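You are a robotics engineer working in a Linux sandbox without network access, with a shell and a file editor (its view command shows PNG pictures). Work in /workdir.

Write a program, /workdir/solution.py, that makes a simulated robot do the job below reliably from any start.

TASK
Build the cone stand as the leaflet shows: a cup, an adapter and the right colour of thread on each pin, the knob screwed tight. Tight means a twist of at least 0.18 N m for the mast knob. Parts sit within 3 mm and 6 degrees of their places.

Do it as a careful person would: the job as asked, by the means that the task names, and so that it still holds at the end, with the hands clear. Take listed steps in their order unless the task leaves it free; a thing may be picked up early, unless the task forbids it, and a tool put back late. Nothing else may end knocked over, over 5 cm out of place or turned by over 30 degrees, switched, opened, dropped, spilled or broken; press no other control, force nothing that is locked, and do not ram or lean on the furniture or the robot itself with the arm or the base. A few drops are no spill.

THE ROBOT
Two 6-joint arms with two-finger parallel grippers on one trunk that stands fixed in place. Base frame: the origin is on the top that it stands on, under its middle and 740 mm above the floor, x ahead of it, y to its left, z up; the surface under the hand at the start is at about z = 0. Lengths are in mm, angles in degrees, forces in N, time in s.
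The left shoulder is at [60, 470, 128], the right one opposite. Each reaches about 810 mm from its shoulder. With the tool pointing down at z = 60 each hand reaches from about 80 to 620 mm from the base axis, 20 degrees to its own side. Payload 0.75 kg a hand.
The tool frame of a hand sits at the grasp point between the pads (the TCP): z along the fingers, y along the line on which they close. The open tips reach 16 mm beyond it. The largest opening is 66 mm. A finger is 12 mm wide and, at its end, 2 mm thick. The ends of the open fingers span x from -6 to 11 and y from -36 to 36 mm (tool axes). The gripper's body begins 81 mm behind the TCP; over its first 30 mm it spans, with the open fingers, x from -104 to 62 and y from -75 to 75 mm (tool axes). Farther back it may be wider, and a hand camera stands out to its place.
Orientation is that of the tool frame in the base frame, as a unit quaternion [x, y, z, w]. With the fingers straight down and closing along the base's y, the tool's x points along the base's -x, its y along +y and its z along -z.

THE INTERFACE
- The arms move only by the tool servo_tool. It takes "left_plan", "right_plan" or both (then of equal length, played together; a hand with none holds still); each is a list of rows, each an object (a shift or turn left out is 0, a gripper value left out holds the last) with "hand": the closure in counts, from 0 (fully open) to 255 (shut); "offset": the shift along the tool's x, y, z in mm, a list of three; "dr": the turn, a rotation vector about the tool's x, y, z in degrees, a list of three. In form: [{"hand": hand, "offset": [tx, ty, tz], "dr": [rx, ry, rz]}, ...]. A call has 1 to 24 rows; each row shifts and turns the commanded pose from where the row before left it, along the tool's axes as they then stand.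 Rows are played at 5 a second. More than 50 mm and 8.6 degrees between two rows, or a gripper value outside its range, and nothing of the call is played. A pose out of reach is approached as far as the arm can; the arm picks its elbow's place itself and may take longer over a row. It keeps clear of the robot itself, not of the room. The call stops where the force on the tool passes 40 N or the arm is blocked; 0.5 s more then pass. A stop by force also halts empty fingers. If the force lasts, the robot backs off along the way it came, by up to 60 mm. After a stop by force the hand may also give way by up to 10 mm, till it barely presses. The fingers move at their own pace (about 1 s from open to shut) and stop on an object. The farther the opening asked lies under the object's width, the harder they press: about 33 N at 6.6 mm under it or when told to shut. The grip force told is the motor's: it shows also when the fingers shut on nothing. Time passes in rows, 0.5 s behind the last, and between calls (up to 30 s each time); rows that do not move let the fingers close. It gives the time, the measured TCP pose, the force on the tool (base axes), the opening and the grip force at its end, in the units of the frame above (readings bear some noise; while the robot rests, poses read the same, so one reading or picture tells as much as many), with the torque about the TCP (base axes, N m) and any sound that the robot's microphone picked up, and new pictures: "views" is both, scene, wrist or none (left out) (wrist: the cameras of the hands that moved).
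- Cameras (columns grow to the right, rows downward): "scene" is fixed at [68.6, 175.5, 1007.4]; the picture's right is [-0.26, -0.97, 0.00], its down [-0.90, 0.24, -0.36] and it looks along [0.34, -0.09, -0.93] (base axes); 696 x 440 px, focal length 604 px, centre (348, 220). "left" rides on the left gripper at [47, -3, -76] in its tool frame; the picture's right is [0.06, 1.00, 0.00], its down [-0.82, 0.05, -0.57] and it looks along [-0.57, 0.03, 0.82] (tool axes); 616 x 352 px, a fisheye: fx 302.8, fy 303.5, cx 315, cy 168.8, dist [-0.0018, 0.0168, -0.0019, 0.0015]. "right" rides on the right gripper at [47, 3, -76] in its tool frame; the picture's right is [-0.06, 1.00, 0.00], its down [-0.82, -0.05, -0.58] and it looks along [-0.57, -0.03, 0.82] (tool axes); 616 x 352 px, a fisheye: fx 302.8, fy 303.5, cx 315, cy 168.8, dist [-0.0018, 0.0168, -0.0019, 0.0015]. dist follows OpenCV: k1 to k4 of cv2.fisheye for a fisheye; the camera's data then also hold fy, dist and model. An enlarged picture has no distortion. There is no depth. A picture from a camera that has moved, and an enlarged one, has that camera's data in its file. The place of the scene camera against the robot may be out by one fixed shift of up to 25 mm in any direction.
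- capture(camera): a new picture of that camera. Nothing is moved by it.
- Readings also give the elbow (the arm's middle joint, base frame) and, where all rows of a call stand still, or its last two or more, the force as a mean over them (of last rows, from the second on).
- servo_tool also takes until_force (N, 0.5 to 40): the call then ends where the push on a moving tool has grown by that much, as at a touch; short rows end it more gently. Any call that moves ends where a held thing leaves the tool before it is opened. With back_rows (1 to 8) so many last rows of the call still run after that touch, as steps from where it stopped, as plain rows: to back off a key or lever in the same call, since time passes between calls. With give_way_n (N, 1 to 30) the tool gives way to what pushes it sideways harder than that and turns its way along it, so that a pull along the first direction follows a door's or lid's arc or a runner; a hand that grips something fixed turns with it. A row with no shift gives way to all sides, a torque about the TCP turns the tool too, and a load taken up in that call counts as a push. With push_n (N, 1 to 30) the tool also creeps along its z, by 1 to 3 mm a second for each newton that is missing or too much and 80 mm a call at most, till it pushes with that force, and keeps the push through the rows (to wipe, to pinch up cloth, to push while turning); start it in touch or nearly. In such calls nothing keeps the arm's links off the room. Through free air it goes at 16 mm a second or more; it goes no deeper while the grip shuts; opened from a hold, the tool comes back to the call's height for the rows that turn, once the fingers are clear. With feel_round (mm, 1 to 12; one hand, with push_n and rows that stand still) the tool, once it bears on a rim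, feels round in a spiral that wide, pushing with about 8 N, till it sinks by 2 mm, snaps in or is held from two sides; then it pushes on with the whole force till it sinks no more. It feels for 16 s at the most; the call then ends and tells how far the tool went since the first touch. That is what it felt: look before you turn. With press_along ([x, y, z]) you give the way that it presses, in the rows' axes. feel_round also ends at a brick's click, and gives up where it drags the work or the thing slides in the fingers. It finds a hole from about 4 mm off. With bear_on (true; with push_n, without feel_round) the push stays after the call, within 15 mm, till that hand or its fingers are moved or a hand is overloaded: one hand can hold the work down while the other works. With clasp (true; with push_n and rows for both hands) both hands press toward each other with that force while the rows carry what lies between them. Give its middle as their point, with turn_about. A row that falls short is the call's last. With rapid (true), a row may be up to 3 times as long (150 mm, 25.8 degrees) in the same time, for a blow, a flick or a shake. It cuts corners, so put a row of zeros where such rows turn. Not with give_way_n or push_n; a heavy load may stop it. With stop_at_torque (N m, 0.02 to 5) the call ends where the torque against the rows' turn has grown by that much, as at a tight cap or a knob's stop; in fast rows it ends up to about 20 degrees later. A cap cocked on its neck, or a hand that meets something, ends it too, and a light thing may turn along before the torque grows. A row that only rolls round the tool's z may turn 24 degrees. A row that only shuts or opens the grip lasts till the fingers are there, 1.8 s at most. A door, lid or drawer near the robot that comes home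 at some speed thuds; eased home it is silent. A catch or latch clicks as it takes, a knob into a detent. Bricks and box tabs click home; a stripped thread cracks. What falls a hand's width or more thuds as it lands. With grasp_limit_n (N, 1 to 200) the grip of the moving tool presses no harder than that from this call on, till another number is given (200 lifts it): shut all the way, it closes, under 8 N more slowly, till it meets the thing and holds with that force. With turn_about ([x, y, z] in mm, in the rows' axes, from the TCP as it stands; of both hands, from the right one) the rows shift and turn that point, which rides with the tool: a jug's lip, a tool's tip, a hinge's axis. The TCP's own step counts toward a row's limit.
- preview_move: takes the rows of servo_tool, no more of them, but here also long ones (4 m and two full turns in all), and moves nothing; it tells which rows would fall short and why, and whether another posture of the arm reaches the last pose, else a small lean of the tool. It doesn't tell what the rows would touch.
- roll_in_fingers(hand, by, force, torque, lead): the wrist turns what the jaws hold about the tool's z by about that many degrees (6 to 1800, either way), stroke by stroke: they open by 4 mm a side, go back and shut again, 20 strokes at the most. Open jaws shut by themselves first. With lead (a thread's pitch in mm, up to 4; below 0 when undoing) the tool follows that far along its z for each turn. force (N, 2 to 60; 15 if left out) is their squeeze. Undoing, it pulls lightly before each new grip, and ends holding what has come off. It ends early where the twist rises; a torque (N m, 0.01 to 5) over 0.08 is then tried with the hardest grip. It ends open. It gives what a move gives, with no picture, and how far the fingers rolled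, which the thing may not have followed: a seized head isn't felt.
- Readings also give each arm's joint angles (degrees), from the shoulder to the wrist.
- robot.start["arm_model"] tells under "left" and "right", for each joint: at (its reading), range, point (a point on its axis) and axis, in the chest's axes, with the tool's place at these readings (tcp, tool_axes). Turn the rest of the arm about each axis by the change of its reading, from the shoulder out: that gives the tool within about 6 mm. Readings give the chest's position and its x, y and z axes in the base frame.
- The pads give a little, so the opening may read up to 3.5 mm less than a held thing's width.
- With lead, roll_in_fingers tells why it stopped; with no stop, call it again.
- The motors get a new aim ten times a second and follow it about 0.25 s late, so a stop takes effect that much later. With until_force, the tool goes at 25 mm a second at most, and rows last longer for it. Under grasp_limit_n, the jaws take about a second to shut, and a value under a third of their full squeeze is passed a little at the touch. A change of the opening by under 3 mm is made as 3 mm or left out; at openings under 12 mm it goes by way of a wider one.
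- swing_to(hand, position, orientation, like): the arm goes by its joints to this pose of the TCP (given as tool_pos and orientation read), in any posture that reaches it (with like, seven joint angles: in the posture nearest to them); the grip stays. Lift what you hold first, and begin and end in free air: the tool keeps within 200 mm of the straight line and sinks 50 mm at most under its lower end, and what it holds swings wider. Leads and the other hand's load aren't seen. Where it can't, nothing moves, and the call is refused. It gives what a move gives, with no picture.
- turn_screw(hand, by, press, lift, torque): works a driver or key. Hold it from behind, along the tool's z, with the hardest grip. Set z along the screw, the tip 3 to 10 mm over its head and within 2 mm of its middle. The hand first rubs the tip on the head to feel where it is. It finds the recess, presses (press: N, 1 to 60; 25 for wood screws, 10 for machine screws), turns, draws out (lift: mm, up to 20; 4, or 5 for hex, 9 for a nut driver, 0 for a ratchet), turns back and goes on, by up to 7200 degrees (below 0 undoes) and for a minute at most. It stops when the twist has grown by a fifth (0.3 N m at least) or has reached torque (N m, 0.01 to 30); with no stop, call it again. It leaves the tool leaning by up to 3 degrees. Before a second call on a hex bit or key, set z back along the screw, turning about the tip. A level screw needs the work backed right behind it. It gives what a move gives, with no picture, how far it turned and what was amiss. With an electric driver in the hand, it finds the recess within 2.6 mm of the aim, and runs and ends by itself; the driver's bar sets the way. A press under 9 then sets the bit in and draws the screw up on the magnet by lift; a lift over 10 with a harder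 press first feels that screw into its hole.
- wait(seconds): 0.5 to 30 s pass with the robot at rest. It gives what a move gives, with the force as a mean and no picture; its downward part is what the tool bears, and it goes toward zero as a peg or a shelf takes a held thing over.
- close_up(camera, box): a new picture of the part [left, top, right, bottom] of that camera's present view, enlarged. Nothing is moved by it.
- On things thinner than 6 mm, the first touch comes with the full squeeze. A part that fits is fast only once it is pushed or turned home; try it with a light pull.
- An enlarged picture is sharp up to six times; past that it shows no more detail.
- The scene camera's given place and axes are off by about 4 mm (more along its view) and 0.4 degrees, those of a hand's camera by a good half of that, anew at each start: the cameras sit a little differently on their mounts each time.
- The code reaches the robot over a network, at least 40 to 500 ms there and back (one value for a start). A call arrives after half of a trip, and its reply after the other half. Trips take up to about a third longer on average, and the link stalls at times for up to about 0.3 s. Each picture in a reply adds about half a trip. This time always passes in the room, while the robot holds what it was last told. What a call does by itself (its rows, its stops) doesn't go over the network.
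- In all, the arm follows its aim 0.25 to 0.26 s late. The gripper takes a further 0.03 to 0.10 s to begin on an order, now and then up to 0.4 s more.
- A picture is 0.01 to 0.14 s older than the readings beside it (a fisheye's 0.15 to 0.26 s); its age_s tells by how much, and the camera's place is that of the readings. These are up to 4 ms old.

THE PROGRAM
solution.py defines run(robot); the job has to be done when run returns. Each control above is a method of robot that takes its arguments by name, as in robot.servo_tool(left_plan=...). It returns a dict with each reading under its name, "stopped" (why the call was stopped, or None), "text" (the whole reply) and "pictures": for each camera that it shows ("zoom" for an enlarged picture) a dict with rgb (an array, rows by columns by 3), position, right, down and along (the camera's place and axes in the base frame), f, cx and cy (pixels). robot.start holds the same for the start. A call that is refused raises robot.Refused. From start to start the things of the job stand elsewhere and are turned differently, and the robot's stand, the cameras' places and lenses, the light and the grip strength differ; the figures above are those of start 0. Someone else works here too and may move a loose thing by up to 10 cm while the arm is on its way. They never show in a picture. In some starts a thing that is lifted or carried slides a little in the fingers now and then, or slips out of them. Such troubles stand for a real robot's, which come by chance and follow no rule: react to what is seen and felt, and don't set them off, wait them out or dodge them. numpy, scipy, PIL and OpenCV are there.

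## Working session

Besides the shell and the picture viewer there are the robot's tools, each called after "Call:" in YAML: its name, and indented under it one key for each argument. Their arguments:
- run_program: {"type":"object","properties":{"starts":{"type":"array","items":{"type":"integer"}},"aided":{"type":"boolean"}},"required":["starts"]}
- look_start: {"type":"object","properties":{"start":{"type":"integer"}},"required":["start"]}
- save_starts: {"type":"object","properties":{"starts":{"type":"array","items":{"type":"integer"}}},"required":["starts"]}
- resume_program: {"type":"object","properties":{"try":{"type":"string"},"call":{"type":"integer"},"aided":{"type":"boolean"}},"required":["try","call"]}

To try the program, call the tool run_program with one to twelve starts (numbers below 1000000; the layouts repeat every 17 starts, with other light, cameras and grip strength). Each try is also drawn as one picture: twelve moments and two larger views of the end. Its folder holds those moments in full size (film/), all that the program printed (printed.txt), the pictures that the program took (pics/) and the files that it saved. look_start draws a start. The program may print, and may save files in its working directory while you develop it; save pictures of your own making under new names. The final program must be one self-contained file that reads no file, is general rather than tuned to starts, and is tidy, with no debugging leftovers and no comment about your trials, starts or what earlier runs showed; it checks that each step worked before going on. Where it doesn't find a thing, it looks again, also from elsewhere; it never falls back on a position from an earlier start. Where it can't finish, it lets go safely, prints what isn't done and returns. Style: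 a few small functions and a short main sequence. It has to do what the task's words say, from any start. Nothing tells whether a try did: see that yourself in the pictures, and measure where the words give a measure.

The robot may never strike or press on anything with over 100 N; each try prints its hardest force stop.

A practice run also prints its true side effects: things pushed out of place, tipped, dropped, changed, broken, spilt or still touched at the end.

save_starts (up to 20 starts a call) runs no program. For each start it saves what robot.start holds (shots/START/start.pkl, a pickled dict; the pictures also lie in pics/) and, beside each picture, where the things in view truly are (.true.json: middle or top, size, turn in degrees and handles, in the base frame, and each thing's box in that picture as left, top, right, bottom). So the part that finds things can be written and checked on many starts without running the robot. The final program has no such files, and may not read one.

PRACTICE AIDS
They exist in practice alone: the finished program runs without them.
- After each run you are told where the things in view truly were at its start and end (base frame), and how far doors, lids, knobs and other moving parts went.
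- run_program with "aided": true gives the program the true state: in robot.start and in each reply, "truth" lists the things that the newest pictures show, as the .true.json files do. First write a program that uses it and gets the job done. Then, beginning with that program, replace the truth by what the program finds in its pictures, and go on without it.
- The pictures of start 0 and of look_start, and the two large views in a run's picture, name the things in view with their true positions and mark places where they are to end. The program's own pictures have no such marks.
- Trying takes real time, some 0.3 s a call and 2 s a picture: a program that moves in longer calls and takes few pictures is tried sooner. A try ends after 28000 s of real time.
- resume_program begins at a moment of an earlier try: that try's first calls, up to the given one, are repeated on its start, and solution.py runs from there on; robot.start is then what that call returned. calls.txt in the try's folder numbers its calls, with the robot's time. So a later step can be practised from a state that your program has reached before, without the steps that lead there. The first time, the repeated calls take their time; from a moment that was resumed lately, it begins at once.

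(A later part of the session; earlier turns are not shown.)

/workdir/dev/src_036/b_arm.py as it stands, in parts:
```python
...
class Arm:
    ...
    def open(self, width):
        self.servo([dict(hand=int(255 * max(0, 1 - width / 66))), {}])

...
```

View /workdir/runs/037_start3414/film.png

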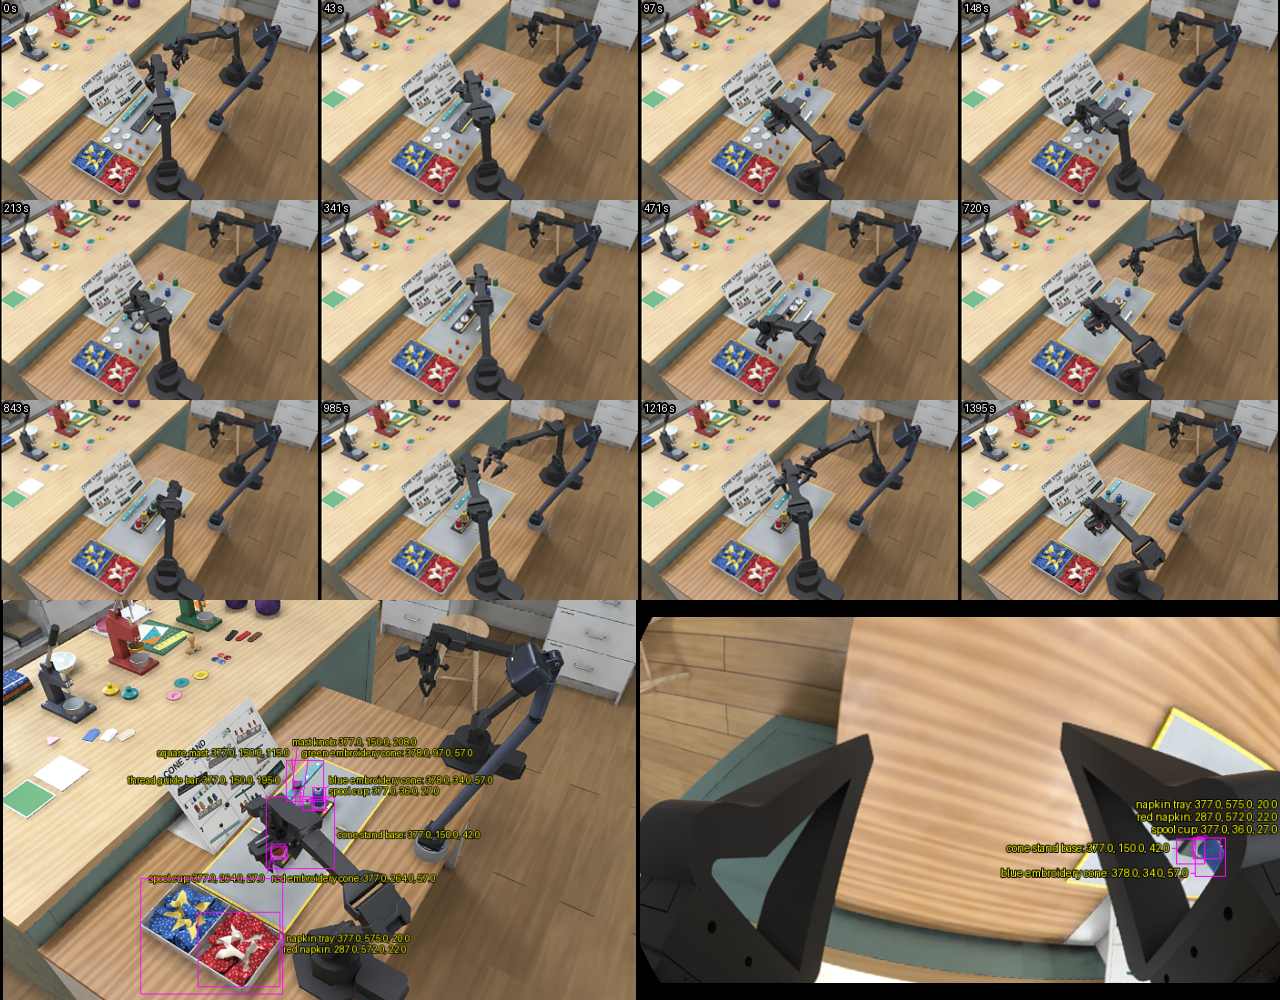

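```bash
cd /workdir; ls runs/037_start3414 runs/037_start3414/film; ls runs/037_start3414/pics | tail -12; ls runs/037_start3415/pics | wc -l; wc -l runs/037_start3415/calls.txt; cat src/h_job.py
```

```text
runs/037_start3414:
calls.txt
film
film.png
pics
printed.txt
solution.py

runs/037_start3414/film:
00_0s.png
01_43s.png
02_97s.png
03_148s.png
04_213s.png
05_341s.png
06_471s.png
07_720s.png
08_843s.png
09_985s.png
10_1216s.png
11_1395s.png
680_zoom.json
680_zoom.png
688_zoom.json
688_zoom.png
698_zoom.json
698_zoom.png
706_zoom.json
706_zoom.png
715_zoom.json
715_zoom.png
754_zoom.json
754_zoom.png
252
773 runs/037_start3415/calls.txt


# ---------------------------------------------------------------- the job

TIGHT = 0.18  # N m


def side_view(table, point, yaw, radius):
    """A view from the side by the right hand's camera, at a yaw to the row of pins, with the left hand staying where it is."""
    table.working, low = table.right, point[2] < 100
    return table.look(table.right, point, heading(table.base.pose[:, 0]) % 180 + yaw, 40 if low else 50, 320 if low else 260, radius)


def anchor(view, mates, mouth, things):
    """Corrects the view's camera by the mates round the mouth, roughly by the first and finely by the last, if it shows them."""
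    rough = (1.5, 1.5, .7, .1, .1, 1) if view.arm.side == 'left' else (4, 4, 3.5, .1, .1, 2)
    for mate, spread in (mates[0], rough), (mates[-1], (.7, .7, .5, .1, .1, 1)):
        seen = Thing(mate.shape, mate.pose)
        score = locate(seen, [view], [thing for thing in things if thing is not mate], spread, shift(mouth))
        view.fix = shift(mouth - apply(seen.pose @ inv(mate.pose), mouth)) @ view.fix
    return score > 0.45


def witness(table, load):
    """Measures the left hand's load against the socket or the mast's head, from two sides; tells whether these are there."""
    arm, mast, bar = table.left, table.part(MAST), table.part(BAR)
    mouth, things = apply(table.base.pose, Z * (PLATE_TOP + STUD_TOP if mast else SOCKET_TOP)), table.things + arm.body()[:2]
    if load.shape is MAST:
        mates = [table.base, Thing(SOCKET, table.base.pose)]
        sights = [(View(arm, mouth + 20 * Z, 45), mates), (side_view(table, mouth + 20 * Z, -42, 45), mates)]
    elif load.shape is BAR:
        yaws = sorted((-50, -18), key=lambda yaw: abs(yaw + 90 - heading(table.right.tool()[:, 2])))
        sights = [(side_view(table, mouth, yaw, 65), [mast]) for yaw in yaws]
    else:
        sights = [(View(arm, mouth, 65), [bar]), (side_view(table, mouth, -50, 35), [bar, mast])]
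    views = [view for view, mates in sights if anchor(view, mates, mouth, things + [load])]
    pivot, spread = pose(load.pose[:3, 3], arm.tool()[:3, :3]), (3, 1.5, 3, 1.5, 5 if load.shape is MAST else 2, 1)
    if views and locate(load, views, things, spread, pivot, tries=20) > 0.4:
        arm.held = inv(arm.tool()) @ load.pose
    return bool(views)


def aim(table, arm, seat):
    """Measures the hovering load and what it is to meet; gives its place."""
    base, before = table.base, table.base.pose
    if not gauge(arm):
        raise Trouble(f'the {arm.load.shape.name} is not in the fingers as it should be')
    if arm.load.shape in (MAST, BAR, KNOB):
        there = witness(table, arm.load)
    else:
        there = locate(base, [View(arm, (before @ seat)[:3, 3], 250)], table.things + [arm.load], (1, 1, .01, .01, .01, .3)) > 0.45
    if not there:
        base.pose = before
        table.astray.append(base)
        raise Trouble('the base is not where it was')
    return base.pose @ seat


def height(arm, place):
    """How high the load is over its place."""
    return (inv(place) @ arm.tool() @ arm.held)[2, 3]


def enter(arm, place, mouth):
    """Lines the load up with the mouth, which it meets at that height over its place, and tells whether it went in."""
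    arm.settle(holding(arm, place, mouth + HOVER - 3), 1.0)
    arm.slide(holding(arm, place, mouth + 4), pace=6)
    arm.trim(arm.held[:3, 3], apply(place, Z * mouth), arm.load.shape.play)
    note('trimmed', at=(inv(place) @ arm.tool() @ arm.held)[:3, 3], steps=np.degrees(arm.steps_to(arm.held[:3, 3], apply(place, Z * mouth))[3:5]))
    for depth in (5, 10) if arm.load.shape.play > 0.5 else (5,):
        arm.dip(arm.held[:3, 3], apply(place, Z * (mouth - depth)))
        note('dipped' if depth == 5 else 'deeper', at=(inv(place) @ arm.tool() @ arm.held)[:3, 3] - Z * mouth, force=arm.reply[arm.side + '_contact_force'])
        if height(arm, place) < mouth - 2.2:
            return True
    return False


def lower(arm, place, mouth):
    """Lowers the load to its place and tells whether it got there."""
    for stage in sorted({max(mouth - 14, -1), -1}, reverse=True):
        for extra in 0, 2:
            if not extra or height(arm, place) > stage + 3.5:
                arm.slide(holding(arm, place, stage - extra), pace=10, free=False)
                note('lowered', level=stage, at=(inv(place) @ arm.tool() @ arm.held)[:3, 3], force=arm.reply[arm.side + '_contact_force'])
        if height(arm, place) > stage + 4:
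            return False
    return True


def insert(table, kind, seat, mouth):
    """Fetches a part and puts it on its pin, socket, spigot or stud, as far as it goes without turning."""
    arm = table.left
    seat = inv(table.base.pose) @ fetch(table, kind, table.base.pose @ seat, mouth + HOVER)
    table.travel(arm, holding(arm, table.base.pose @ seat, mouth + HOVER))
    for _ in range(6):
        place = aim(table, arm, seat)
        if enter(arm, place, mouth) and (kind is KNOB or lower(arm, place, mouth)):
            return
        arm.slide(holding(arm, place, mouth + HOVER), pace=12, free=False)
    raise Trouble(f'the {kind.name} does not go home')


def seated(table, thing, seat):
    """Looks whether the thing is on its seat, from where the left hand is and then from elsewhere."""
    kind, place = thing.shape, table.base.pose @ seat
    for yaw in None, -75, -15:
        thing.pose = place
        if yaw is None:
            view = View(table.left, thing.middle, kind.radius + 15)
        else:
            view = table.look(table.left, thing.middle, yaw, 10, 200 + kind.radius / 2, kind.radius + 15)
        if locate(thing, [view], table.things, (2, 2, 3, 3, 3, 2)) > 0.55:
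            miss = gap(place, thing.pose)
            note('seated?', kind=kind.name, miss=miss)
            if norm(miss[:2]) < 8 and -3 < miss[2] < (8 if kind is KNOB else 3) and norm(miss[3:5]) < 5:
                thing.pose = place
                return True
    return False


def recover(table, kind, seat):
    """Frees the hands and looks for what has gone astray, which may have dropped onto its seat."""
    free_hands(table)
    while table.astray:
        thing = table.astray.pop()
        point = thing.middle
        table.forget(thing)
        if thing is table.base:
            table.follow_base()
        elif thing.shape is kind and norm((point - (table.base.pose @ seat)[:3, 3])[:2]) < 30 and seated(table, thing, seat):
            table.fitted.append(thing)
        else:
            table.search(thing.shape, table.floor(point))


def put_on(table, kind, seat, mouth):
    """Puts a part on its seat and sees that it is there."""
    insert(table, kind, seat, mouth)
    table.astray.append(table.left.load)
    if not seated(table, release(table.left), seat):
        raise Trouble(f'the {kind.name} is not on its seat')
    table.fitted.append(table.astray.pop())


def over(arm, knob, height, yaw=None):
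    """The tool's pose at a height over the knob's foot; unless a yaw is given, the wrist stays rolled as it is."""
    goal = shift(apply(knob.pose, Z * height)) @ hand_down(heading(-arm.tool()[:, 0]) if yaw is None else yaw)
    return arm.leaning(goal, Z * (height - 10))


def regrip(table, force):
    """Lets go of the knob, winds the wrist back, looks and takes hold again."""
    arm, knob = table.left, table.part(KNOB)
    arm.open(KNOB.width + 28)
    arm.take_aim()
    arm.slide(over(arm, knob, 34), pace=10)
    arm.roll(ROLL_LIMIT, 23)
    table.astray.append(knob)
    if sight(table, arm, knob, (2, 2, 3, .1, .1, .1)) < 0.5:
        raise Trouble('the knob is not on its stud')
    arm.settle(over(arm, knob, 21.5), 1.0)
    arm.shut(force)
    if not -6 < arm.width - KNOB.width < 4:
        raise Trouble('the fingers did not get the knob')
    table.astray.pop()


def steady(table):
    """Sets the right hand's fingers round the bar's end, so that the knob cannot drag the bar askew."""
    arm, bar = table.right, table.part(BAR).pose
    fork = bar @ turn(Z, 180 * (bar[1, 0] > 0)) @ shift(112, 0, BAR_TOP / 2) @ hand_down(180, 70)
    table.working = arm
    table.travel(arm, backed_off(arm, fork))
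    arm.slide(fork @ shift(-3 * Z), pace=12)
    arm.settle(fork, 1.0)
    arm.open(BAR.width + 4)


def tighten(arm, friction):
    """Turns on in small steps till the knob is well tight or works out of the fingers; gives the twist that it got."""
    twists, most, width = [], 0, arm.width
    while most < 1.5 * TIGHT and len(twists) < 36 and arm.width > width - 2:
        if arm.roll(np.degrees(arm.aim[5]) - 4, 2):
            break
        twists.append(arm.twist - friction)
        most = max(most, sum(twists[-6:]) / 6)
    note('tightened', most=most, twists=twists, friction=friction, heard=arm.reply.get('heard'))
    return most


def check_head(table):
    """Sees that the knob is down on the bar, and that the bar lies along the row of pins."""
    bar, knob = Thing(BAR, table.part(BAR).pose), Thing(KNOB, table.part(KNOB).pose)
    for yaw in -50, 10:
        view, bar.pose, knob.pose = side_view(table, knob.middle, yaw, 65), table.part(BAR).pose, table.part(KNOB).pose
        score = locate(bar, [view], [knob], (1.5, 1.5, 1.5, .5, .5, 3))
        knob.pose = bar.pose @ shift(Z * (BAR_TOP + 1))
        score = min(score, locate(knob, [view], [bar], (.3, .3, 2, .1, .1, .1)))
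        lift, skew = (inv(bar.pose) @ knob.pose)[2, 3] - BAR_TOP, gap(table.base.pose, bar.pose)[5]
        note('head', score=score, lift=lift, skew=skew)
        if score > 0.4 and lift < 1.5 and abs(skew) < 4.5:
            return
    raise Trouble('the knob is not down on a straight bar')


def screw(table):
    """Runs the knob down its thread and tightens it."""
    arm, knob, friction = table.left, table.part(KNOB), [0.04]
    table.travel(arm, over(arm, knob, 50, heading(knob.middle - arm.chain.points[1])))
    steady(table)
    for _ in range(16):
        regrip(table, 12)
        if not arm.roll(-ROLL_LIMIT, 16, sink=1.5, stop_at_torque=0.12):
            friction.append(arm.twist)
            note('stroke', Tq=friction[-1], w=arm.width)
            continue
        regrip(table, 200)
        twist = tighten(arm, np.median(friction))
        if twist > 1.15 * TIGHT:
            free_hands(table)
            check_head(table)
            print(f'The knob is tight, at {twist:.2f} N m.')
            return
    raise Trouble('the knob does not get tight')


def persist(table, action, remedy, tries):
    """Does an action; where something goes wrong, applies the remedy and tries again."""
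    for attempt in range(tries):
        try:
            if attempt:
                remedy()
            return action()
        except (Trouble, table.left.robot.Refused) as trouble:
            note('TROUBLE', what=str(trouble))
            print(f'Setback: {trouble}.')
            reason = trouble
    raise Trouble(reason)


def fit(table, kind, seat, mouth):
    """Does one step of the leaflet."""
    count = len(table.fitted)

    def step():
        if len(table.fitted) == count:
            put_on(table, kind, seat, mouth)
        if kind is KNOB:
            screw(table)
    persist(table, step, lambda: recover(table, kind, seat), 10)


# The leaflet's steps: the part, its seat's x and height on the base, and the height at which it meets its pin, socket or stud.
STEPS = ([(CUP, x, PLATE_TOP, PIN_TOP) for x in PINS]
         + [(ADAPTER, x, PLATE_TOP + CUP_FLOOR, PIN_TOP) for x in PINS]
         + [(cone, x, PLATE_TOP + CUP_FLOOR, PIN_TOP) for cone, x in zip(CONES, PINS)]
         + [(MAST, 0, PLATE_TOP, SOCKET_TOP), (BAR, 0, PLATE_TOP + SHOULDER, PLATE_TOP + SHOULDER + 6.75),
            (KNOB, 0, PLATE_TOP + SHOULDER + BAR_TOP, PLATE_TOP + STUD_TOP)])


def run(robot):
    """Surveys the table, does the leaflet's steps and gets the hands clear."""
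    robot = dev_start(robot)
    table, steps = Table(robot), list(STEPS)
    try:
        persist(table, table.survey, lambda: free_hands(table), 3)
        while steps:
            kind, x, z, mouth = steps[0]
            snap(table)
            fit(table, kind, shift(x, 0, z), mouth - z)
            steps.pop(0)
    except (Trouble, robot.Refused) as trouble:
        print(f'Gave up, as {trouble}. Not done:', ', '.join(step[0].name for step in steps))
    for action in free_hands, lambda table: table.park(table.right), lambda table: table.park(table.left):
        with contextlib.suppress(Trouble, robot.Refused):
            action(table)
```

```bash
cd /workdir; cat src/g_work.py; cat src/b_arm.py
```

```text
# ---------------------------------------------------------------- handling

HOVER = 18  # how high a load waits over what it is to meet


def strain(q):
    """How awkward a posture is."""
    elbow, roll, bend, spin = np.degrees(q[2:])
    return (roll / 60) ** 2 + (spin / 110) ** 2 + 2 * max(0, 4.5 - elbow / 10) ** 2 + max(0, 3 - bend / 10) ** 2


class Plan:
    """The best way for an arm to carry a thing to one of some places; it costs TOUCH or more if there is none."""

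    def __init__(self, table, arm, thing, places, tilts, rise):
        self.table, self.arm, self.thing, self.kind, self.cost = table, arm, thing, thing.shape, np.inf
        for spare, (rank, hold), short, tilt in itertools.product((20, 9), enumerate(self.kind.holds), (0, 3, 6), tilts):
            grasp, opening = self.kind.grasp(hold, tilt, short), min(66, self.kind.width + spare)
            cost = 15 * (spare < 20) + 25 * (rank > 0) + 10 * short + abs(tilt) / 10
            if cost < self.cost:
                taking, start = self.stance([thing.pose], grasp, opening, 30)
                if cost + taking < min(self.cost, TOUCH):
                    giving, end = self.stance(places, grasp, self.kind.width + 8, rise)
                    if cost + taking + giving < self.cost:
                        self.cost, self.start, self.end = cost + taking + giving, start, end
                        self.hold, self.grasp, self.opening = hold, grasp, opening

    def stance(self, places, grasp, width, rise):
        """The cost of the best way to have the hand round the thing at one of the places, and the thing's pose for it."""
        arm, options, best = self.arm, [], (np.inf, None)
        for place in (place @ turn(Z, yaw) for place in places for yaw in self.kind.twins):
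            tool = place @ grasp
            if tool[2, 2] < -0.42 and abs(tool[2, 1]) < 0.55 and arm.reaches(tool):
                goals = tool, tool @ shift(-25 * Z), shift(rise * Z) @ tool
                if all(arm.reaches(arm.leaning(goal)) for goal in goals):
                    options.append((max(strain(arm.joints(goal)) for goal in goals) + 20 * abs(tool[2, 1]), place, tool))
        for cost, place, tool in sorted(options, key=lambda option: option[0]):
            if cost < best[0]:
                cost += self.table.crowding([tool, tool @ BACK_OFF], width, ignore=self.thing)
                best = min(best, (cost, place), key=lambda option: option[0])
        return best


def backed_off(arm, tool):
    """The pose behind this one, as far back as the arm reaches."""
    poses = [tool @ shift(-back * Z) for back in range(60, 0, -5)]
    return next((goal for goal in poses if arm.reaches(shift(3 * Z) @ goal)), tool)


def sight(table, arm, thing, spread):
    """Measures a thing in a close picture."""
    return locate(thing, [View(arm, thing.middle, thing.shape.radius + 15)], table.things, spread)


def pick(table, plan):
    """Takes the thing, after a close look at it."""
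    arm, thing, kind = plan.arm, plan.thing, plan.kind
    note('plan', kind=kind.name, side=arm.side, cost=plan.cost, grasp=plan.grasp, start=plan.start, end=plan.end)
    thing.pose = plan.start
    table.travel(arm, backed_off(arm, thing.pose @ plan.grasp))
    arm.open(66)
    table.astray.append(thing)
    if sight(table, arm, thing, (4, 4, 1.5, 2, 2, 2)) < 0.55:
        raise Trouble(f'the {kind.name} is not where it was')
    arm.open(plan.opening)
    tool = thing.pose @ plan.grasp
    arm.slide(*(arm.leaning(tool @ shift(-back * Z)) for back in (25, 3)), pace=15)
    arm.settle(arm.leaning(tool), 1.0)
    arm.shut(kind.force)
    note('shut', miss=gap(tool, arm.tool()), width=arm.width, force=arm.reply[arm.side + '_finger_force'])
    if not -6 < arm.width - kind.width < 5:
        raise Trouble(f'the fingers did not get the {kind.name}')
    table.forget(table.astray.pop())
    arm.load, arm.held, arm.origin = thing, inv(arm.tool()) @ thing.pose, thing.pose
    arm.held[1, 3] -= apply(arm.held, plan.hold)[1]
    arm.rise(70 if table.floor(thing.middle)[2] > MAT_TOP else 30)


def gauge(arm):
    """Measures how the load sits in the fingers, and tells whether it was seen there."""
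    load, kind, fits = arm.load, arm.load.shape, []
    view = View(arm, apply(arm.tool() @ arm.held, Z * min(kind.middle[2], 20)), min(kind.radius, 50) + 10)
    for spread in (2, 0.7, 2, 1.5, 5, 1.5), (5, 1, 5, 2, 12, 2):
        if not fits or fits[0][0] < 0.6:
            load.pose = view.tool @ arm.held
            fits.append((locate(load, [view], [], spread, view.tool @ shift(Z * kind.depth)), load.pose))
    score, load.pose = max(fits, key=lambda fit: fit[0])
    arm.held = inv(view.tool) @ load.pose if score > 0.4 else arm.held
    return score > 0.4


def holding(arm, place, height=0.0):
    """The tool's pose that holds the load so high over the place."""
    return arm.leaning(place @ shift(Z * height) @ inv(arm.held), arm.held[:3, 3])


def let_go(arm):
    """Opens the fingers and backs off. At the mast's head they open wide at once, or it sways and catches on them."""
    arm.open(66 if arm.tool()[2, 3] > SHOULDER else arm.width + 10)
    arm.slide(backed_off(arm, arm.tool()), pace=15, free=False)
    arm.open(66)


def release(arm):
    """Leaves the load where it is, and gives it."""
    thing, arm.load = arm.load, None
    thing.pose = arm.tool() @ arm.held
    let_go(arm)
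    return thing


def set_down(table, arm, place):
    """Puts the load on the table and sees that it stays there."""
    table.travel(arm, holding(arm, shift(30 * Z) @ place))
    gauge(arm)
    arm.slide(holding(arm, shift(5 * Z) @ place), pace=12)
    arm.slide(holding(arm, shift(-1 * Z) @ place), pace=3, free=False)
    table.astray.append(arm.load)
    thing = release(arm)
    if thing.pose[2, 2] > 0.9:
        thing.pose = level(thing.pose, thing.pose[2, 3])
    if sight(table, arm, thing, (2, 2, 3, 3, 3, 2)) < 0.5:
        raise Trouble('a part did not stay where it was put')
    table.loose.insert(0, table.astray.pop())


def restage(table, thing, patience):
    """Sets the thing down where both arms reach it: in its usual way, leaning so that it rights itself, or ready for that."""
    kind, plans = thing.shape, []
    tilts = [0] + [way * tilt for tilt in (10, 20, 35, 45, 55, 70, 90, 110, 125, 140) for way in (1, -1)]
    for rest, yaws in (kind.rests[0], (90, -90)), (turn(Y, 17), range(0, 360 * kind.round, 45)), (kind.lying, (45, 175, -45, -175)):
        if not plans or min(plan.cost for plan in plans) > patience:
            places = table.free_places(thing, [turn(Z, yaw) @ rest for yaw in yaws])
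            plans += [Plan(table, arm, thing, places, tilts, 30) for arm in (table.left, table.right)]
    plan = min(plans, key=lambda plan: plan.cost)
    if plan.cost >= TOUCH:
        table.astray.append(thing)
        raise Trouble(f'the {kind.name} lies where no hand can take it')
    pick(table, plan)
    set_down(table, plan.arm, plan.end)


def fetch(table, kind, place, rise):
    """Gets a part into the left hand, so held that it can go to the place; gives that place as the hand needs it turned."""
    for patience in 100, 200, 300, 400:
        thing = table.find(kind)
        plan = Plan(table, table.left, thing, [place], kind.tilts, rise)
        if plan.cost < patience:
            pick(table, plan)
            return plan.end
        restage(table, thing, patience)
    raise Trouble(f'the {kind.name} cannot be brought within reach')


def free_hands(table):
    """Puts a load back where it was taken from, and gets the hands away from the parts."""
    for arm in sorted((table.left, table.right), key=lambda arm: arm.load is None):
        arm.call('wait', seconds=2)
        arm.aim = None
        if arm.load and arm.width < 5:
            arm.load.pose = arm.tool() @ arm.held
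            table.astray.append(arm.load)
            arm.load = None
        if arm.load:
            arm.rise(70)
            set_down(table, arm, arm.origin)
        elif arm.width < 60:
            let_go(arm)

# ---------------------------------------------------------------- arms

WRIST_LEVER = 195  # from the wrist to a held part
ROLL_LIMIT = 162  # how far the wrist is rolled either way


class Chain:
    """Kinematics of one arm, in the terms of its own readings."""
    JOINTS = [0, 1, 3, 4, 5, 6]  # the six of the seven listed joints that move

    def __init__(self, start, side):
        model = start['arm_model'][side]
        chest = pose(start['chest position'], np.transpose(start['chest axes']))
        self.at = np.radians(model['at'])[self.JOINTS]
        self.low, self.high = np.radians(model['range'])[self.JOINTS].T
        self.points = apply(chest, model['point'])[self.JOINTS]
        self.axes = unit(np.array(model['axis'])[self.JOINTS] @ chest[:3, :3].T)
        self.tool = chest @ pose(model['tcp'], Rotation.from_matrix(np.transpose(model['tool_axes'])).as_matrix())

    def forward(self, q):
        """The tool's pose, and the joints' places and axes."""
        frame, points, axes = np.eye(4), [], []
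        for point, axis, angle in zip(self.points, self.axes, q - self.at):
            points.append(apply(frame, point))
            axes.append(frame[:3, :3] @ axis)
            rotation = cv2.Rodrigues(axis * angle)[0]
            frame = frame @ pose(point - rotation @ point, rotation)
        return frame @ self.tool, np.array(points), np.array(axes)

    def inverse(self, goal):
        """Joint angles with the elbow up and the wrist bent down; out of reach, the elbow is straight."""
        a, shoulder = self.axes, self.points[1]
        upper, fore = self.points[2] - shoulder, self.points[4] - self.points[2]
        motion = goal @ inv(self.tool)
        wrist = apply(motion, self.points[4]) - shoulder
        cosine = np.clip((wrist @ wrist - upper @ upper - fore @ fore) / (2 * norm(upper) * norm(fore)), -1, 1)
        d, bend = np.zeros(6), angle_about(a[2], upper, fore)
        spin = lambda j: cv2.Rodrigues(a[j] * d[j])[0]
        d[0] = angle_about(a[0], upper + fore, wrist)
        d[2] = np.sign(bend) * np.arccos(cosine) - bend
        d[1] = angle_about(a[1], upper + spin(2) @ fore, spin(0).T @ wrist)
        rest = (spin(0) @ spin(1) @ spin(2)).T @ motion[:3, :3]
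        bend = angle_about(a[4], a[3], a[5])
        d[4] = np.sign(bend) * np.arccos(np.clip(a[3] @ rest @ a[5], -1, 1)) - bend
        d[3] = angle_about(a[3], spin(4) @ a[5], rest @ a[5])
        d[5] = angle_about(a[5], a[4], (spin(3) @ spin(4)).T @ rest @ a[4])
        return (self.at + d + np.pi) % (2 * np.pi) - np.pi

    def load(self, q):
        """The weight's torque on each joint, roughly, in N m."""
        tool, points, axes = self.forward(q)
        knots = np.array([points[1], points[2], points[4], tool[:3, 3]])
        weights = np.array([[1, 1, 1], [1, 1, 1], [0, 1, 1], [0, 0, 1], [0, 0, 1], [0, 0, 0]]) * [0.0128, 0.0128, 0.0088]
        levers = weights @ (knots[1:] + knots[:-1]) / 2 - weights.sum(1)[:, None] * points
        return (np.cross(Z, levers) * axes).sum(1)


class Arm:
    """Moves one arm to true poses, allowing for its calibration, its sag and its joints' friction."""

    def __init__(self, robot, side, reply):
        self.robot, self.side, self.chain = robot, side, Chain(robot.start, side)
        self.errors = np.zeros(18)  # the stand's place, the joints' zeros, the camera's place
        self.reply = reply  # the robot's last reply, shared by the arms
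        self.nominal_mount = inv(self.read_pose()) @ camera_pose(robot.start['pictures'][side])
        self.aim = None  # the commanded joint angles, while they are known
        self.load = self.held = self.origin = None  # the thing in the fingers, its pose in the tool frame, and where it lay
        # Each joint rests behind its aim by: a constant + a share of its load + friction against its last motion.
        self.lag = np.array([[0, 0, .27], [0, -.125, .62], [0, -.135, .55], [0, -.3, .2], [0, -.3, .2], [0, 0, .35]])
        self.lag_cov = np.array([np.diag([.01, share ** 2, .01]) for share in (0, .03, .03, .3, .3, 0)])

    def read_pose(self):
        reply, side = self.reply, self.side
        return pose(reply[side + '_tool_pos'], Rotation.from_quat(reply[side + '_orientation']).as_matrix())

    @property
    def q(self):
        return self.chain.inverse(self.read_pose())

    @property
    def width(self):
        return self.reply[self.side + '_grip_width']

    @property
    def twist(self):
        """The torque against a clockwise roll."""
        return -self.read_pose()[:3, 2] @ self.reply[self.side + '_ft_torque']

    @property
    def stand(self):
        """The correction of the arm's place on the table."""
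        foot = shift(self.chain.points[1])
        return nudged(foot, self.errors[:6]) @ inv(foot)

    @property
    def mount(self):
        """The camera's pose in the tool frame."""
        return nudged(self.nominal_mount, self.errors[12:])

    def tool(self, q=None):
        """Where the tool truly is at these readings."""
        return self.stand @ self.chain.forward((self.q if q is None else q) + np.radians(self.errors[6:12]))[0]

    def body(self):
        """The hand and its load, as things."""
        tool = self.tool()
        load = [Thing(self.load.shape, tool @ self.held)] if self.load else []
        return [Thing(PALM, tool), Thing(fingers(round(self.width)), tool)] + load

    def joints(self, goal):
        """The readings at which the tool truly is at the goal."""
        return self.chain.inverse(inv(self.stand) @ goal) - np.radians(self.errors[6:12])

    def reaches(self, goal):
        """Whether the arm gets to the goal with its elbow and wrist bent, and off its joints' limits."""
        q, low = self.joints(goal), np.maximum(self.chain.low + 0.06, np.radians([-180, -180, 19, -180, 12, -180]))
        return (q > low).all() and (q < self.chain.high - 0.06).all()

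    def leaning(self, goal, pivot=(0, 0, 0)):
        """The goal, leant toward the shoulder about a point of the tool frame if need be: a stretched arm is unsteady."""
        centre = shift(apply(goal, pivot))
        across = unit(np.cross(centre[:3, 3] - self.chain.points[1], Z))
        goals = (centre @ turn(across, lean) @ inv(centre) @ goal for lean in np.arange(0, 14, 0.5))
        return next((leant for leant in goals if self.joints(leant)[2] > np.radians(32)), goal)

    def call(self, control, **arguments):
        reply = getattr(self.robot, control)(**arguments)
        self.reply.clear()
        self.reply.update(reply)
        if self.reply['stopped'] or control != 'servo_tool' and control != 'wait':
            self.aim = None
        return self.reply

    def servo(self, rows, **options):
        return self.call('servo_tool', **{self.side + '_plan': rows}, **options)

    def aim_for(self, q, ways=np.zeros(6)):
        """The joint angles to command for the arm to get to q, with its joints moving these ways."""
        return q + np.radians((self.lag * np.c_[np.ones(6), self.chain.load(q), ways]).sum(1))

    def take_aim(self):
        """Commands the pose that holds the arm where it is. The command is lost at a stop, and wanders as rows add up."""
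        aim = self.aim_for(self.q)
        goal = self.chain.forward(aim)[0]
        try:
            self.call('swing_to', hand=self.side, position=goal[:3, 3].tolist(), like=self.reply[self.side + '_joint angles'],
                      orientation=Rotation.from_matrix(goal[:3, :3]).as_quat().tolist())
        except self.robot.Refused:
            note('REFUSED', side=self.side)
            aim = aim if self.aim is None else self.aim
        self.aim = aim

    def play(self, aims):
        """Sends the aims as rows."""
        poses, self.aim = [self.chain.forward(aim)[0] for aim in (self.aim, *aims)], aims[-1]
        steps = [gap(np.eye(4), inv(start) @ end) for start, end in zip(poses, poses[1:])]
        for first in range(0, len(steps), 24):
            if self.servo([dict(offset=step[:3].tolist(), dr=step[3:].tolist()) for step in steps[first:first + 24]])['stopped']:
                raise Trouble('a move was stopped: ' + self.reply['stopped'])

    def follow(self, path, free=True, joints=True):
        """Runs the joints along a path, one point a row, then eases off the friction so that the arm stays put."""
        if self.aim is None:
            self.take_aim()
        start, ways, aims = self.q, np.zeros(6), []
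        last = start.copy()
        for q in path:
            moving = abs(q - last) > np.radians(0.03)
            ways[moving], last[moving] = np.sign(q - last)[moving], q[moving]
            aims.append(self.aim_for(q, ways))
        self.play(np.where(joints, aims + aims[-1:] * 2 + [self.aim_for(path[-1])], self.aim))
        if free:
            self.learn_lag(path[-1], ways, abs(self.q - start) > np.radians(0.5))

    def learn_lag(self, wanted, ways, moved):
        """Refines the lag of the joints that moved by where they came to rest."""
        missing = np.degrees(wanted - self.q)
        for j, terms in enumerate(np.c_[np.ones(6), self.chain.load(wanted), ways]):
            if moved[j] and abs(missing[j]) < 1:
                cov = self.lag_cov[j] + np.diag([4e-4, 0, 1e-4])
                gain = cov @ terms / (terms @ cov @ terms + 0.02)
                self.lag[j] += gain * missing[j]
                self.lag_cov[j] = cov - np.outer(gain, terms @ cov)

    def route(self, *stations):
        """Rows of joint positions along straight lines in the joints."""
        path = []
        for start, end in zip(stations, stations[1:]):
            fine = [self.chain.forward(q)[0] for q in np.linspace(start, end, 9)]
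            rows = 8 * max(max(norm(step[:3]) / 36, norm(step[3:]) / 6.5) for step in map(gap, fine, fine[1:]))
            path += [start + (end - start) * share for share in ramp(rows)]
        return path

    def slide(self, *goals, pace=20, free=True):
        """Goes through the goals along straight lines, by at most pace mm a row."""
        path = []
        for start, goal in zip((self.tool(), *goals), goals):
            if not self.reaches(goal):
                raise Trouble('a pose is out of reach')
            step = gap(start, goal)
            path += [self.joints(nudged(start, step * share)) for share in ramp(max(norm(step[:3]) / pace, norm(step[3:]) / 4))]
        self.follow(path, free)

    def settle(self, goal, within=0.5):
        """Goes to the goal again and again, till the tool rests that near to it sideways."""
        for _ in range(8):
            miss = gap(self.tool(), goal)
            if norm(miss[:2]) < within and abs(miss[2]) < 2 and norm(miss[3:]) < 0.5:
                break
            self.slide(goal, pace=10)

    def steps_to(self, point, target):
        """The turns of the shoulder and of the wrist that bring a point of the tool frame to the target."""
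        (_, points, axes), here, steps = self.chain.forward(self.q), apply(self.tool(), point), np.zeros(6)
        steps[[1, 3, 4]] = np.linalg.solve(np.cross(axes, here - points)[[1, 3, 4]].T, target - here)
        return steps

    def trim(self, point, target, within):
        """Bends the wrist, which moves finest, till the shoulder alone will bring the point that near to the target."""
        extra = np.zeros(6)
        for _ in range(12):
            steps = self.steps_to(point, target) * (0, 0, 0, 1, 1, 0)
            if norm(steps) * WRIST_LEVER < within:
                break
            steps *= abs(steps) * WRIST_LEVER > within * 0.6
            extra *= extra * steps > 0
            self.follow([self.q + steps + extra], joints=steps != 0)
            extra += 0.7 * self.steps_to(point, target) * (self.steps_to(point, target) * steps > 0)

    def dip(self, point, target):
        """Lowers the point to the target's height by the shoulder alone, so that no other joint's friction sways it."""
        start, steps = self.q, self.steps_to(point, target) * (0, 1, 0, 0, 0, 0)
        self.follow([start + steps * share for share in ramp(np.degrees(steps[1]) / 0.25)], free=False, joints=steps != 0)

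    def roll(self, angle, pace, sink=0.0, **options):
        """Rolls the wrist toward a joint angle for one call, by at most pace a row; tells whether it was stopped."""
        if self.aim is None:
            self.take_aim()
        way = np.clip(np.degrees(self.aim[5]) - angle, -24 * pace, 24 * pace)
        rows = int(abs(way) / pace - 1e-6) + 1
        self.aim = self.chain.inverse(self.chain.forward(self.aim)[0] @ turn(Z, way) @ shift(Z * sink))
        return self.servo([dict(dr=[0, 0, way / rows], offset=[0, 0, sink / rows])] * rows, **options)['stopped']

    def rise(self, height):
        """Goes straight up, as far as it reaches."""
        goals = [shift(Z * up) @ self.tool() for up in np.arange(height, 0, -5)]
        for goal in [goal for goal in goals if self.reaches(goal)][:1]:
            self.slide(goal, pace=12, free=False)

    def open(self, width):
        self.servo([dict(hand=int(255 * max(0, 1 - width / 66))), {}])

    def shut(self, force):
        self.servo([dict(hand=255), {}, {}], grasp_limit_n=force)


def ramp(rows):
    """Shares of a move, at most 1/rows apart, that start and end gently."""
    steps = np.r_[0.5, np.ones(max(0, int(np.ceil(rows - 1.3)))), 0.55, 0.25] if rows > 0.4 else np.ones(1)
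    return np.cumsum(steps) / steps.sum()


def camera_pose(picture):
    axes = np.transpose([picture['right'], picture['down'], picture['along']])
    return pose(picture['position'], Rotation.from_matrix(axes).as_matrix())
```

View /workdir/runs/037_start3415/film.png

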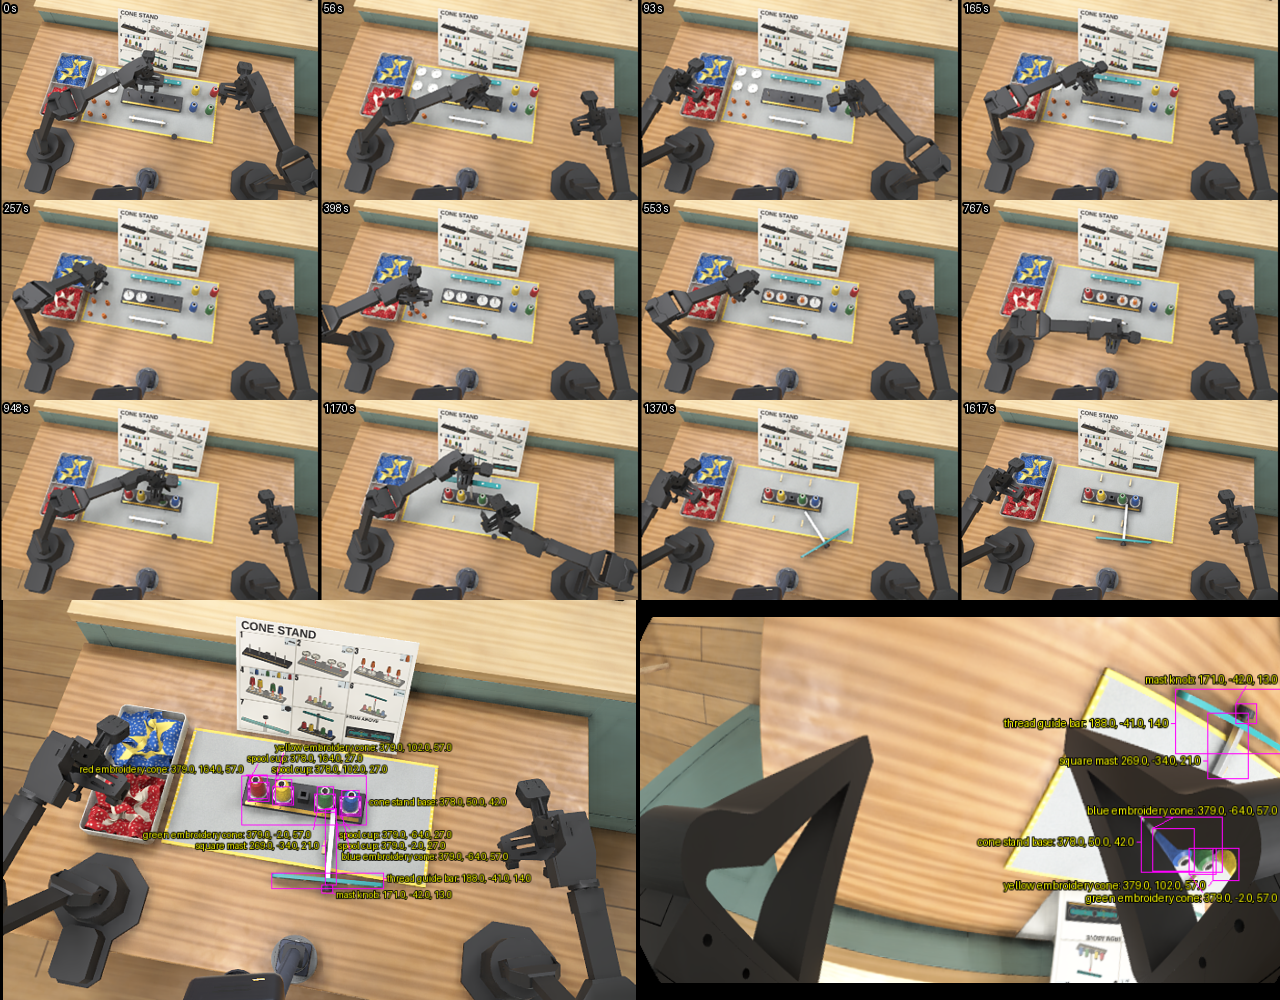

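```bash
cd /workdir; sed -n 640,773p runs/037_start3415/calls.txt | cut -c1-220; ls runs/037_start3415/pics | grep png | tail -42 | tr '\n' ' '
```

```text
640 1295.6 s servo_tool
641 1297.3 s servo_tool
642 1299.8 s servo_tool
643 1302.0 s servo_tool
644 1302.3 s close_up
645 1302.9 s close_up
646 1304.1 s swing_to
647 1305.7 s servo_tool
648 1306.0 s close_up
649 1309.0 s servo_tool
650 1310.6 s servo_tool
651 1312.2 s servo_tool
652 1313.9 s servo_tool
653 1316.2 s servo_tool
654 1317.8 s servo_tool
655 1319.4 s servo_tool
656 1321.0 s servo_tool
657 1322.7 s servo_tool
658 1325.3 s servo_tool
659 1327.5 s servo_tool
660 1327.8 s close_up
661 1328.3 s close_up
662 1329.5 s swing_to
663 1331.1 s servo_tool
664 1331.5 s close_up
665 1335.4 s wait
666 1336.4 s swing_to
667 1338.7 s servo_tool
668 1339.7 s swing_to
669 1344.8 s servo_tool
670 1345.9 s swing_to
671 1350.2 s servo_tool
672 1353.1 s wait
673 1354.5 s servo_tool
674 1355.5 s swing_to
675 1358.1 s servo_tool
676 1360.1 s servo_tool
677 1363.0 s wait
678 1364.0 s swing_to
679 1369.8 s servo_tool
680 1372.1 s servo_tool
681 1373.1 s swing_to
682 1376.8 s servo_tool
683 1377.1 s close_up
684 1378.3 s swing_to
685 1382.7 s servo_tool
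686 1383.0 s close_up
687 1386.5 s swing_to
688 1392.2 s servo_tool
689 1393.9 s servo_tool
690 1394.2 s close_up
691 1398.3 s swing_to
692 1404.1 s servo_tool
693 1407.5 s servo_tool
694 1407.8 s close_up
695 1412.7 s swing_to
696 1418.0 s servo_tool
697 1418.3 s close_up
698 1419.7 s swing_to
699 1423.7 s servo_tool
700 1424.0 s close_up
701 1425.2 s swing_to
702 1430.9 s servo_tool
703 1431.9 s swing_to
704 1435.8 s servo_tool
705 1436.1 s close_up
706 1441.4 s swing_to
707 1445.2 s servo_tool
708 1446.3 s swing_to
709 1452.0 s servo_tool
710 1453.1 s servo_tool
711 1454.3 s servo_tool
712 1454.6 s close_up
713 1456.9 s servo_tool
714 1460.1 s servo_tool
715 1461.8 s servo_tool
716 1464.0 s servo_tool
717 1466.4 s servo_tool
718 1467.4 s swing_to
719 1474.2 s servo_tool
720 1478.4 s servo_tool
721 1478.7 s close_up
722 1481.5 s servo_tool
723 1484.2 s servo_tool
724 1485.6 s servo_tool
725 1488.2 s servo_tool
726 1490.0 s servo_tool
727 1490.3 s close_up
728 1493.4 s wait
729 1496.2 s wait
730 1497.4 s swing_to
731 1502.9 s servo_tool
732 1503.9 s swing_to
733 1508.8 s servo_tool
734 1509.2 s close_up
735 1510.4 s swing_to
736 1515.3 s servo_tool
737 1515.6 s close_up
738 1518.6 s swing_to
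739 1524.4 s servo_tool
740 1525.5 s servo_tool
741 1525.8 s close_up
742 1529.5 s swing_to
743 1535.6 s servo_tool
744 1538.2 s servo_tool
745 1538.5 s close_up
746 1542.9 s swing_to
747 1547.9 s servo_tool
748 1548.2 s close_up
749 1549.6 s swing_to
750 1553.7 s servo_tool
751 1554.0 s close_up
752 1565.0 s wait
753 1567.8 s wait
754 1570.6 s wait
755 1573.4 s wait
756 1576.2 s wait
757 1579.0 s wait
758 1581.8 s wait
759 1584.7 s wait
760 1587.5 s wait
761 1590.3 s wait
762 1593.1 s wait
763 1595.9 s wait
764 1598.8 s wait
765 1601.5 s wait
766 1602.6 s swing_to
767 1608.3 s servo_tool
768 1609.4 s swing_to
769 1611.0 s servo_tool
770 1612.1 s swing_to
771 1613.7 s servo_tool
772 1614.7 s swing_to
773 1616.4 s servo_tool
542_zoom.png 555_zoom.png 556_zoom.png 559_zoom.png 578_zoom.png 579_zoom.png 582_zoom.png 604_zoom.png 611_zoom.png 619_zoom.png 622_zoom.png 625_zoom.png 646_zoom.png 649_zoom.png 652_zoom.png 672_zoom.png 678_zoom.png 686_zoom.png 687_zoom.png 690_zoom.png 704_zoom.png 705_zoom.png 708_zoom.png 720_zoom.png 721_zoom.png 724_zoom.png 744_zoom.png 747_zoom.png 751_zoom.png 755_zoom.png 758_zoom.png 761_zoom.png 766_zoom.png 774_zoom.png 783_zoom.png 789_zoom.png 796_zoom.png 799_zoom.png 804_zoom.png 808_zoom.png 811_zoom.png 814_zoom.png 
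```

View /workdir/runs/037_start3414/film/10_1216s.png

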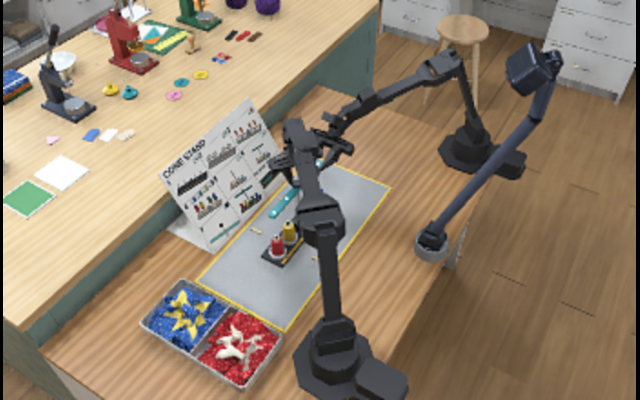

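```bash
cd /workdir; sed -n 605,640p runs/037_start3415/calls.txt | cut -c1-220 | tr '\n' ';'; python - <<'E'
from PIL import Image, ImageDraw
ns=[678,686,687,690,704,705,708,720,721,724]
W=400
im=Image.new('RGB',(W*4,330*3))
for i,n in enumerate(ns):
    p=Image.open(f'runs/037_start3415/pics/{n}_zoom.png').convert('RGB'); p.thumbnail((W,330)); ImageDraw.Draw(p).text((4,4),str(n),fill=(255,0,0)); im.paste(p,((i%4)*W,(i//4)*330))
im.save('/tmp/m.png')
E
```

```text
605 1226.4 s servo_tool;606 1228.0 s servo_tool;607 1229.7 s servo_tool;608 1231.9 s servo_tool;609 1233.9 s servo_tool;610 1235.7 s servo_tool;611 1238.3 s servo_tool;612 1239.6 s servo_tool;613 1239.9 s close_up;614 1241.6 s swing_to;615 1246.3 s servo_tool;616 1247.3 s swing_to;617 1252.5 s servo_tool;618 1253.7 s servo_tool;619 1254.0 s close_up;620 1255.6 s servo_tool;621 1258.8 s servo_tool;622 1260.4 s servo_tool;623 1262.7 s servo_tool;624 1265.1 s servo_tool;625 1266.2 s swing_to;626 1271.0 s servo_tool;627 1271.3 s close_up;628 1271.9 s close_up;629 1273.0 s swing_to;630 1278.1 s servo_tool;631 1278.4 s close_up;632 1281.7 s servo_tool;633 1283.9 s servo_tool;634 1285.5 s servo_tool;635 1287.2 s servo_tool;636 1289.1 s servo_tool;637 1290.7 s servo_tool;638 1292.4 s servo_tool;639 1294.0 s servo_tool;640 1295.6 s servo_tool;
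```

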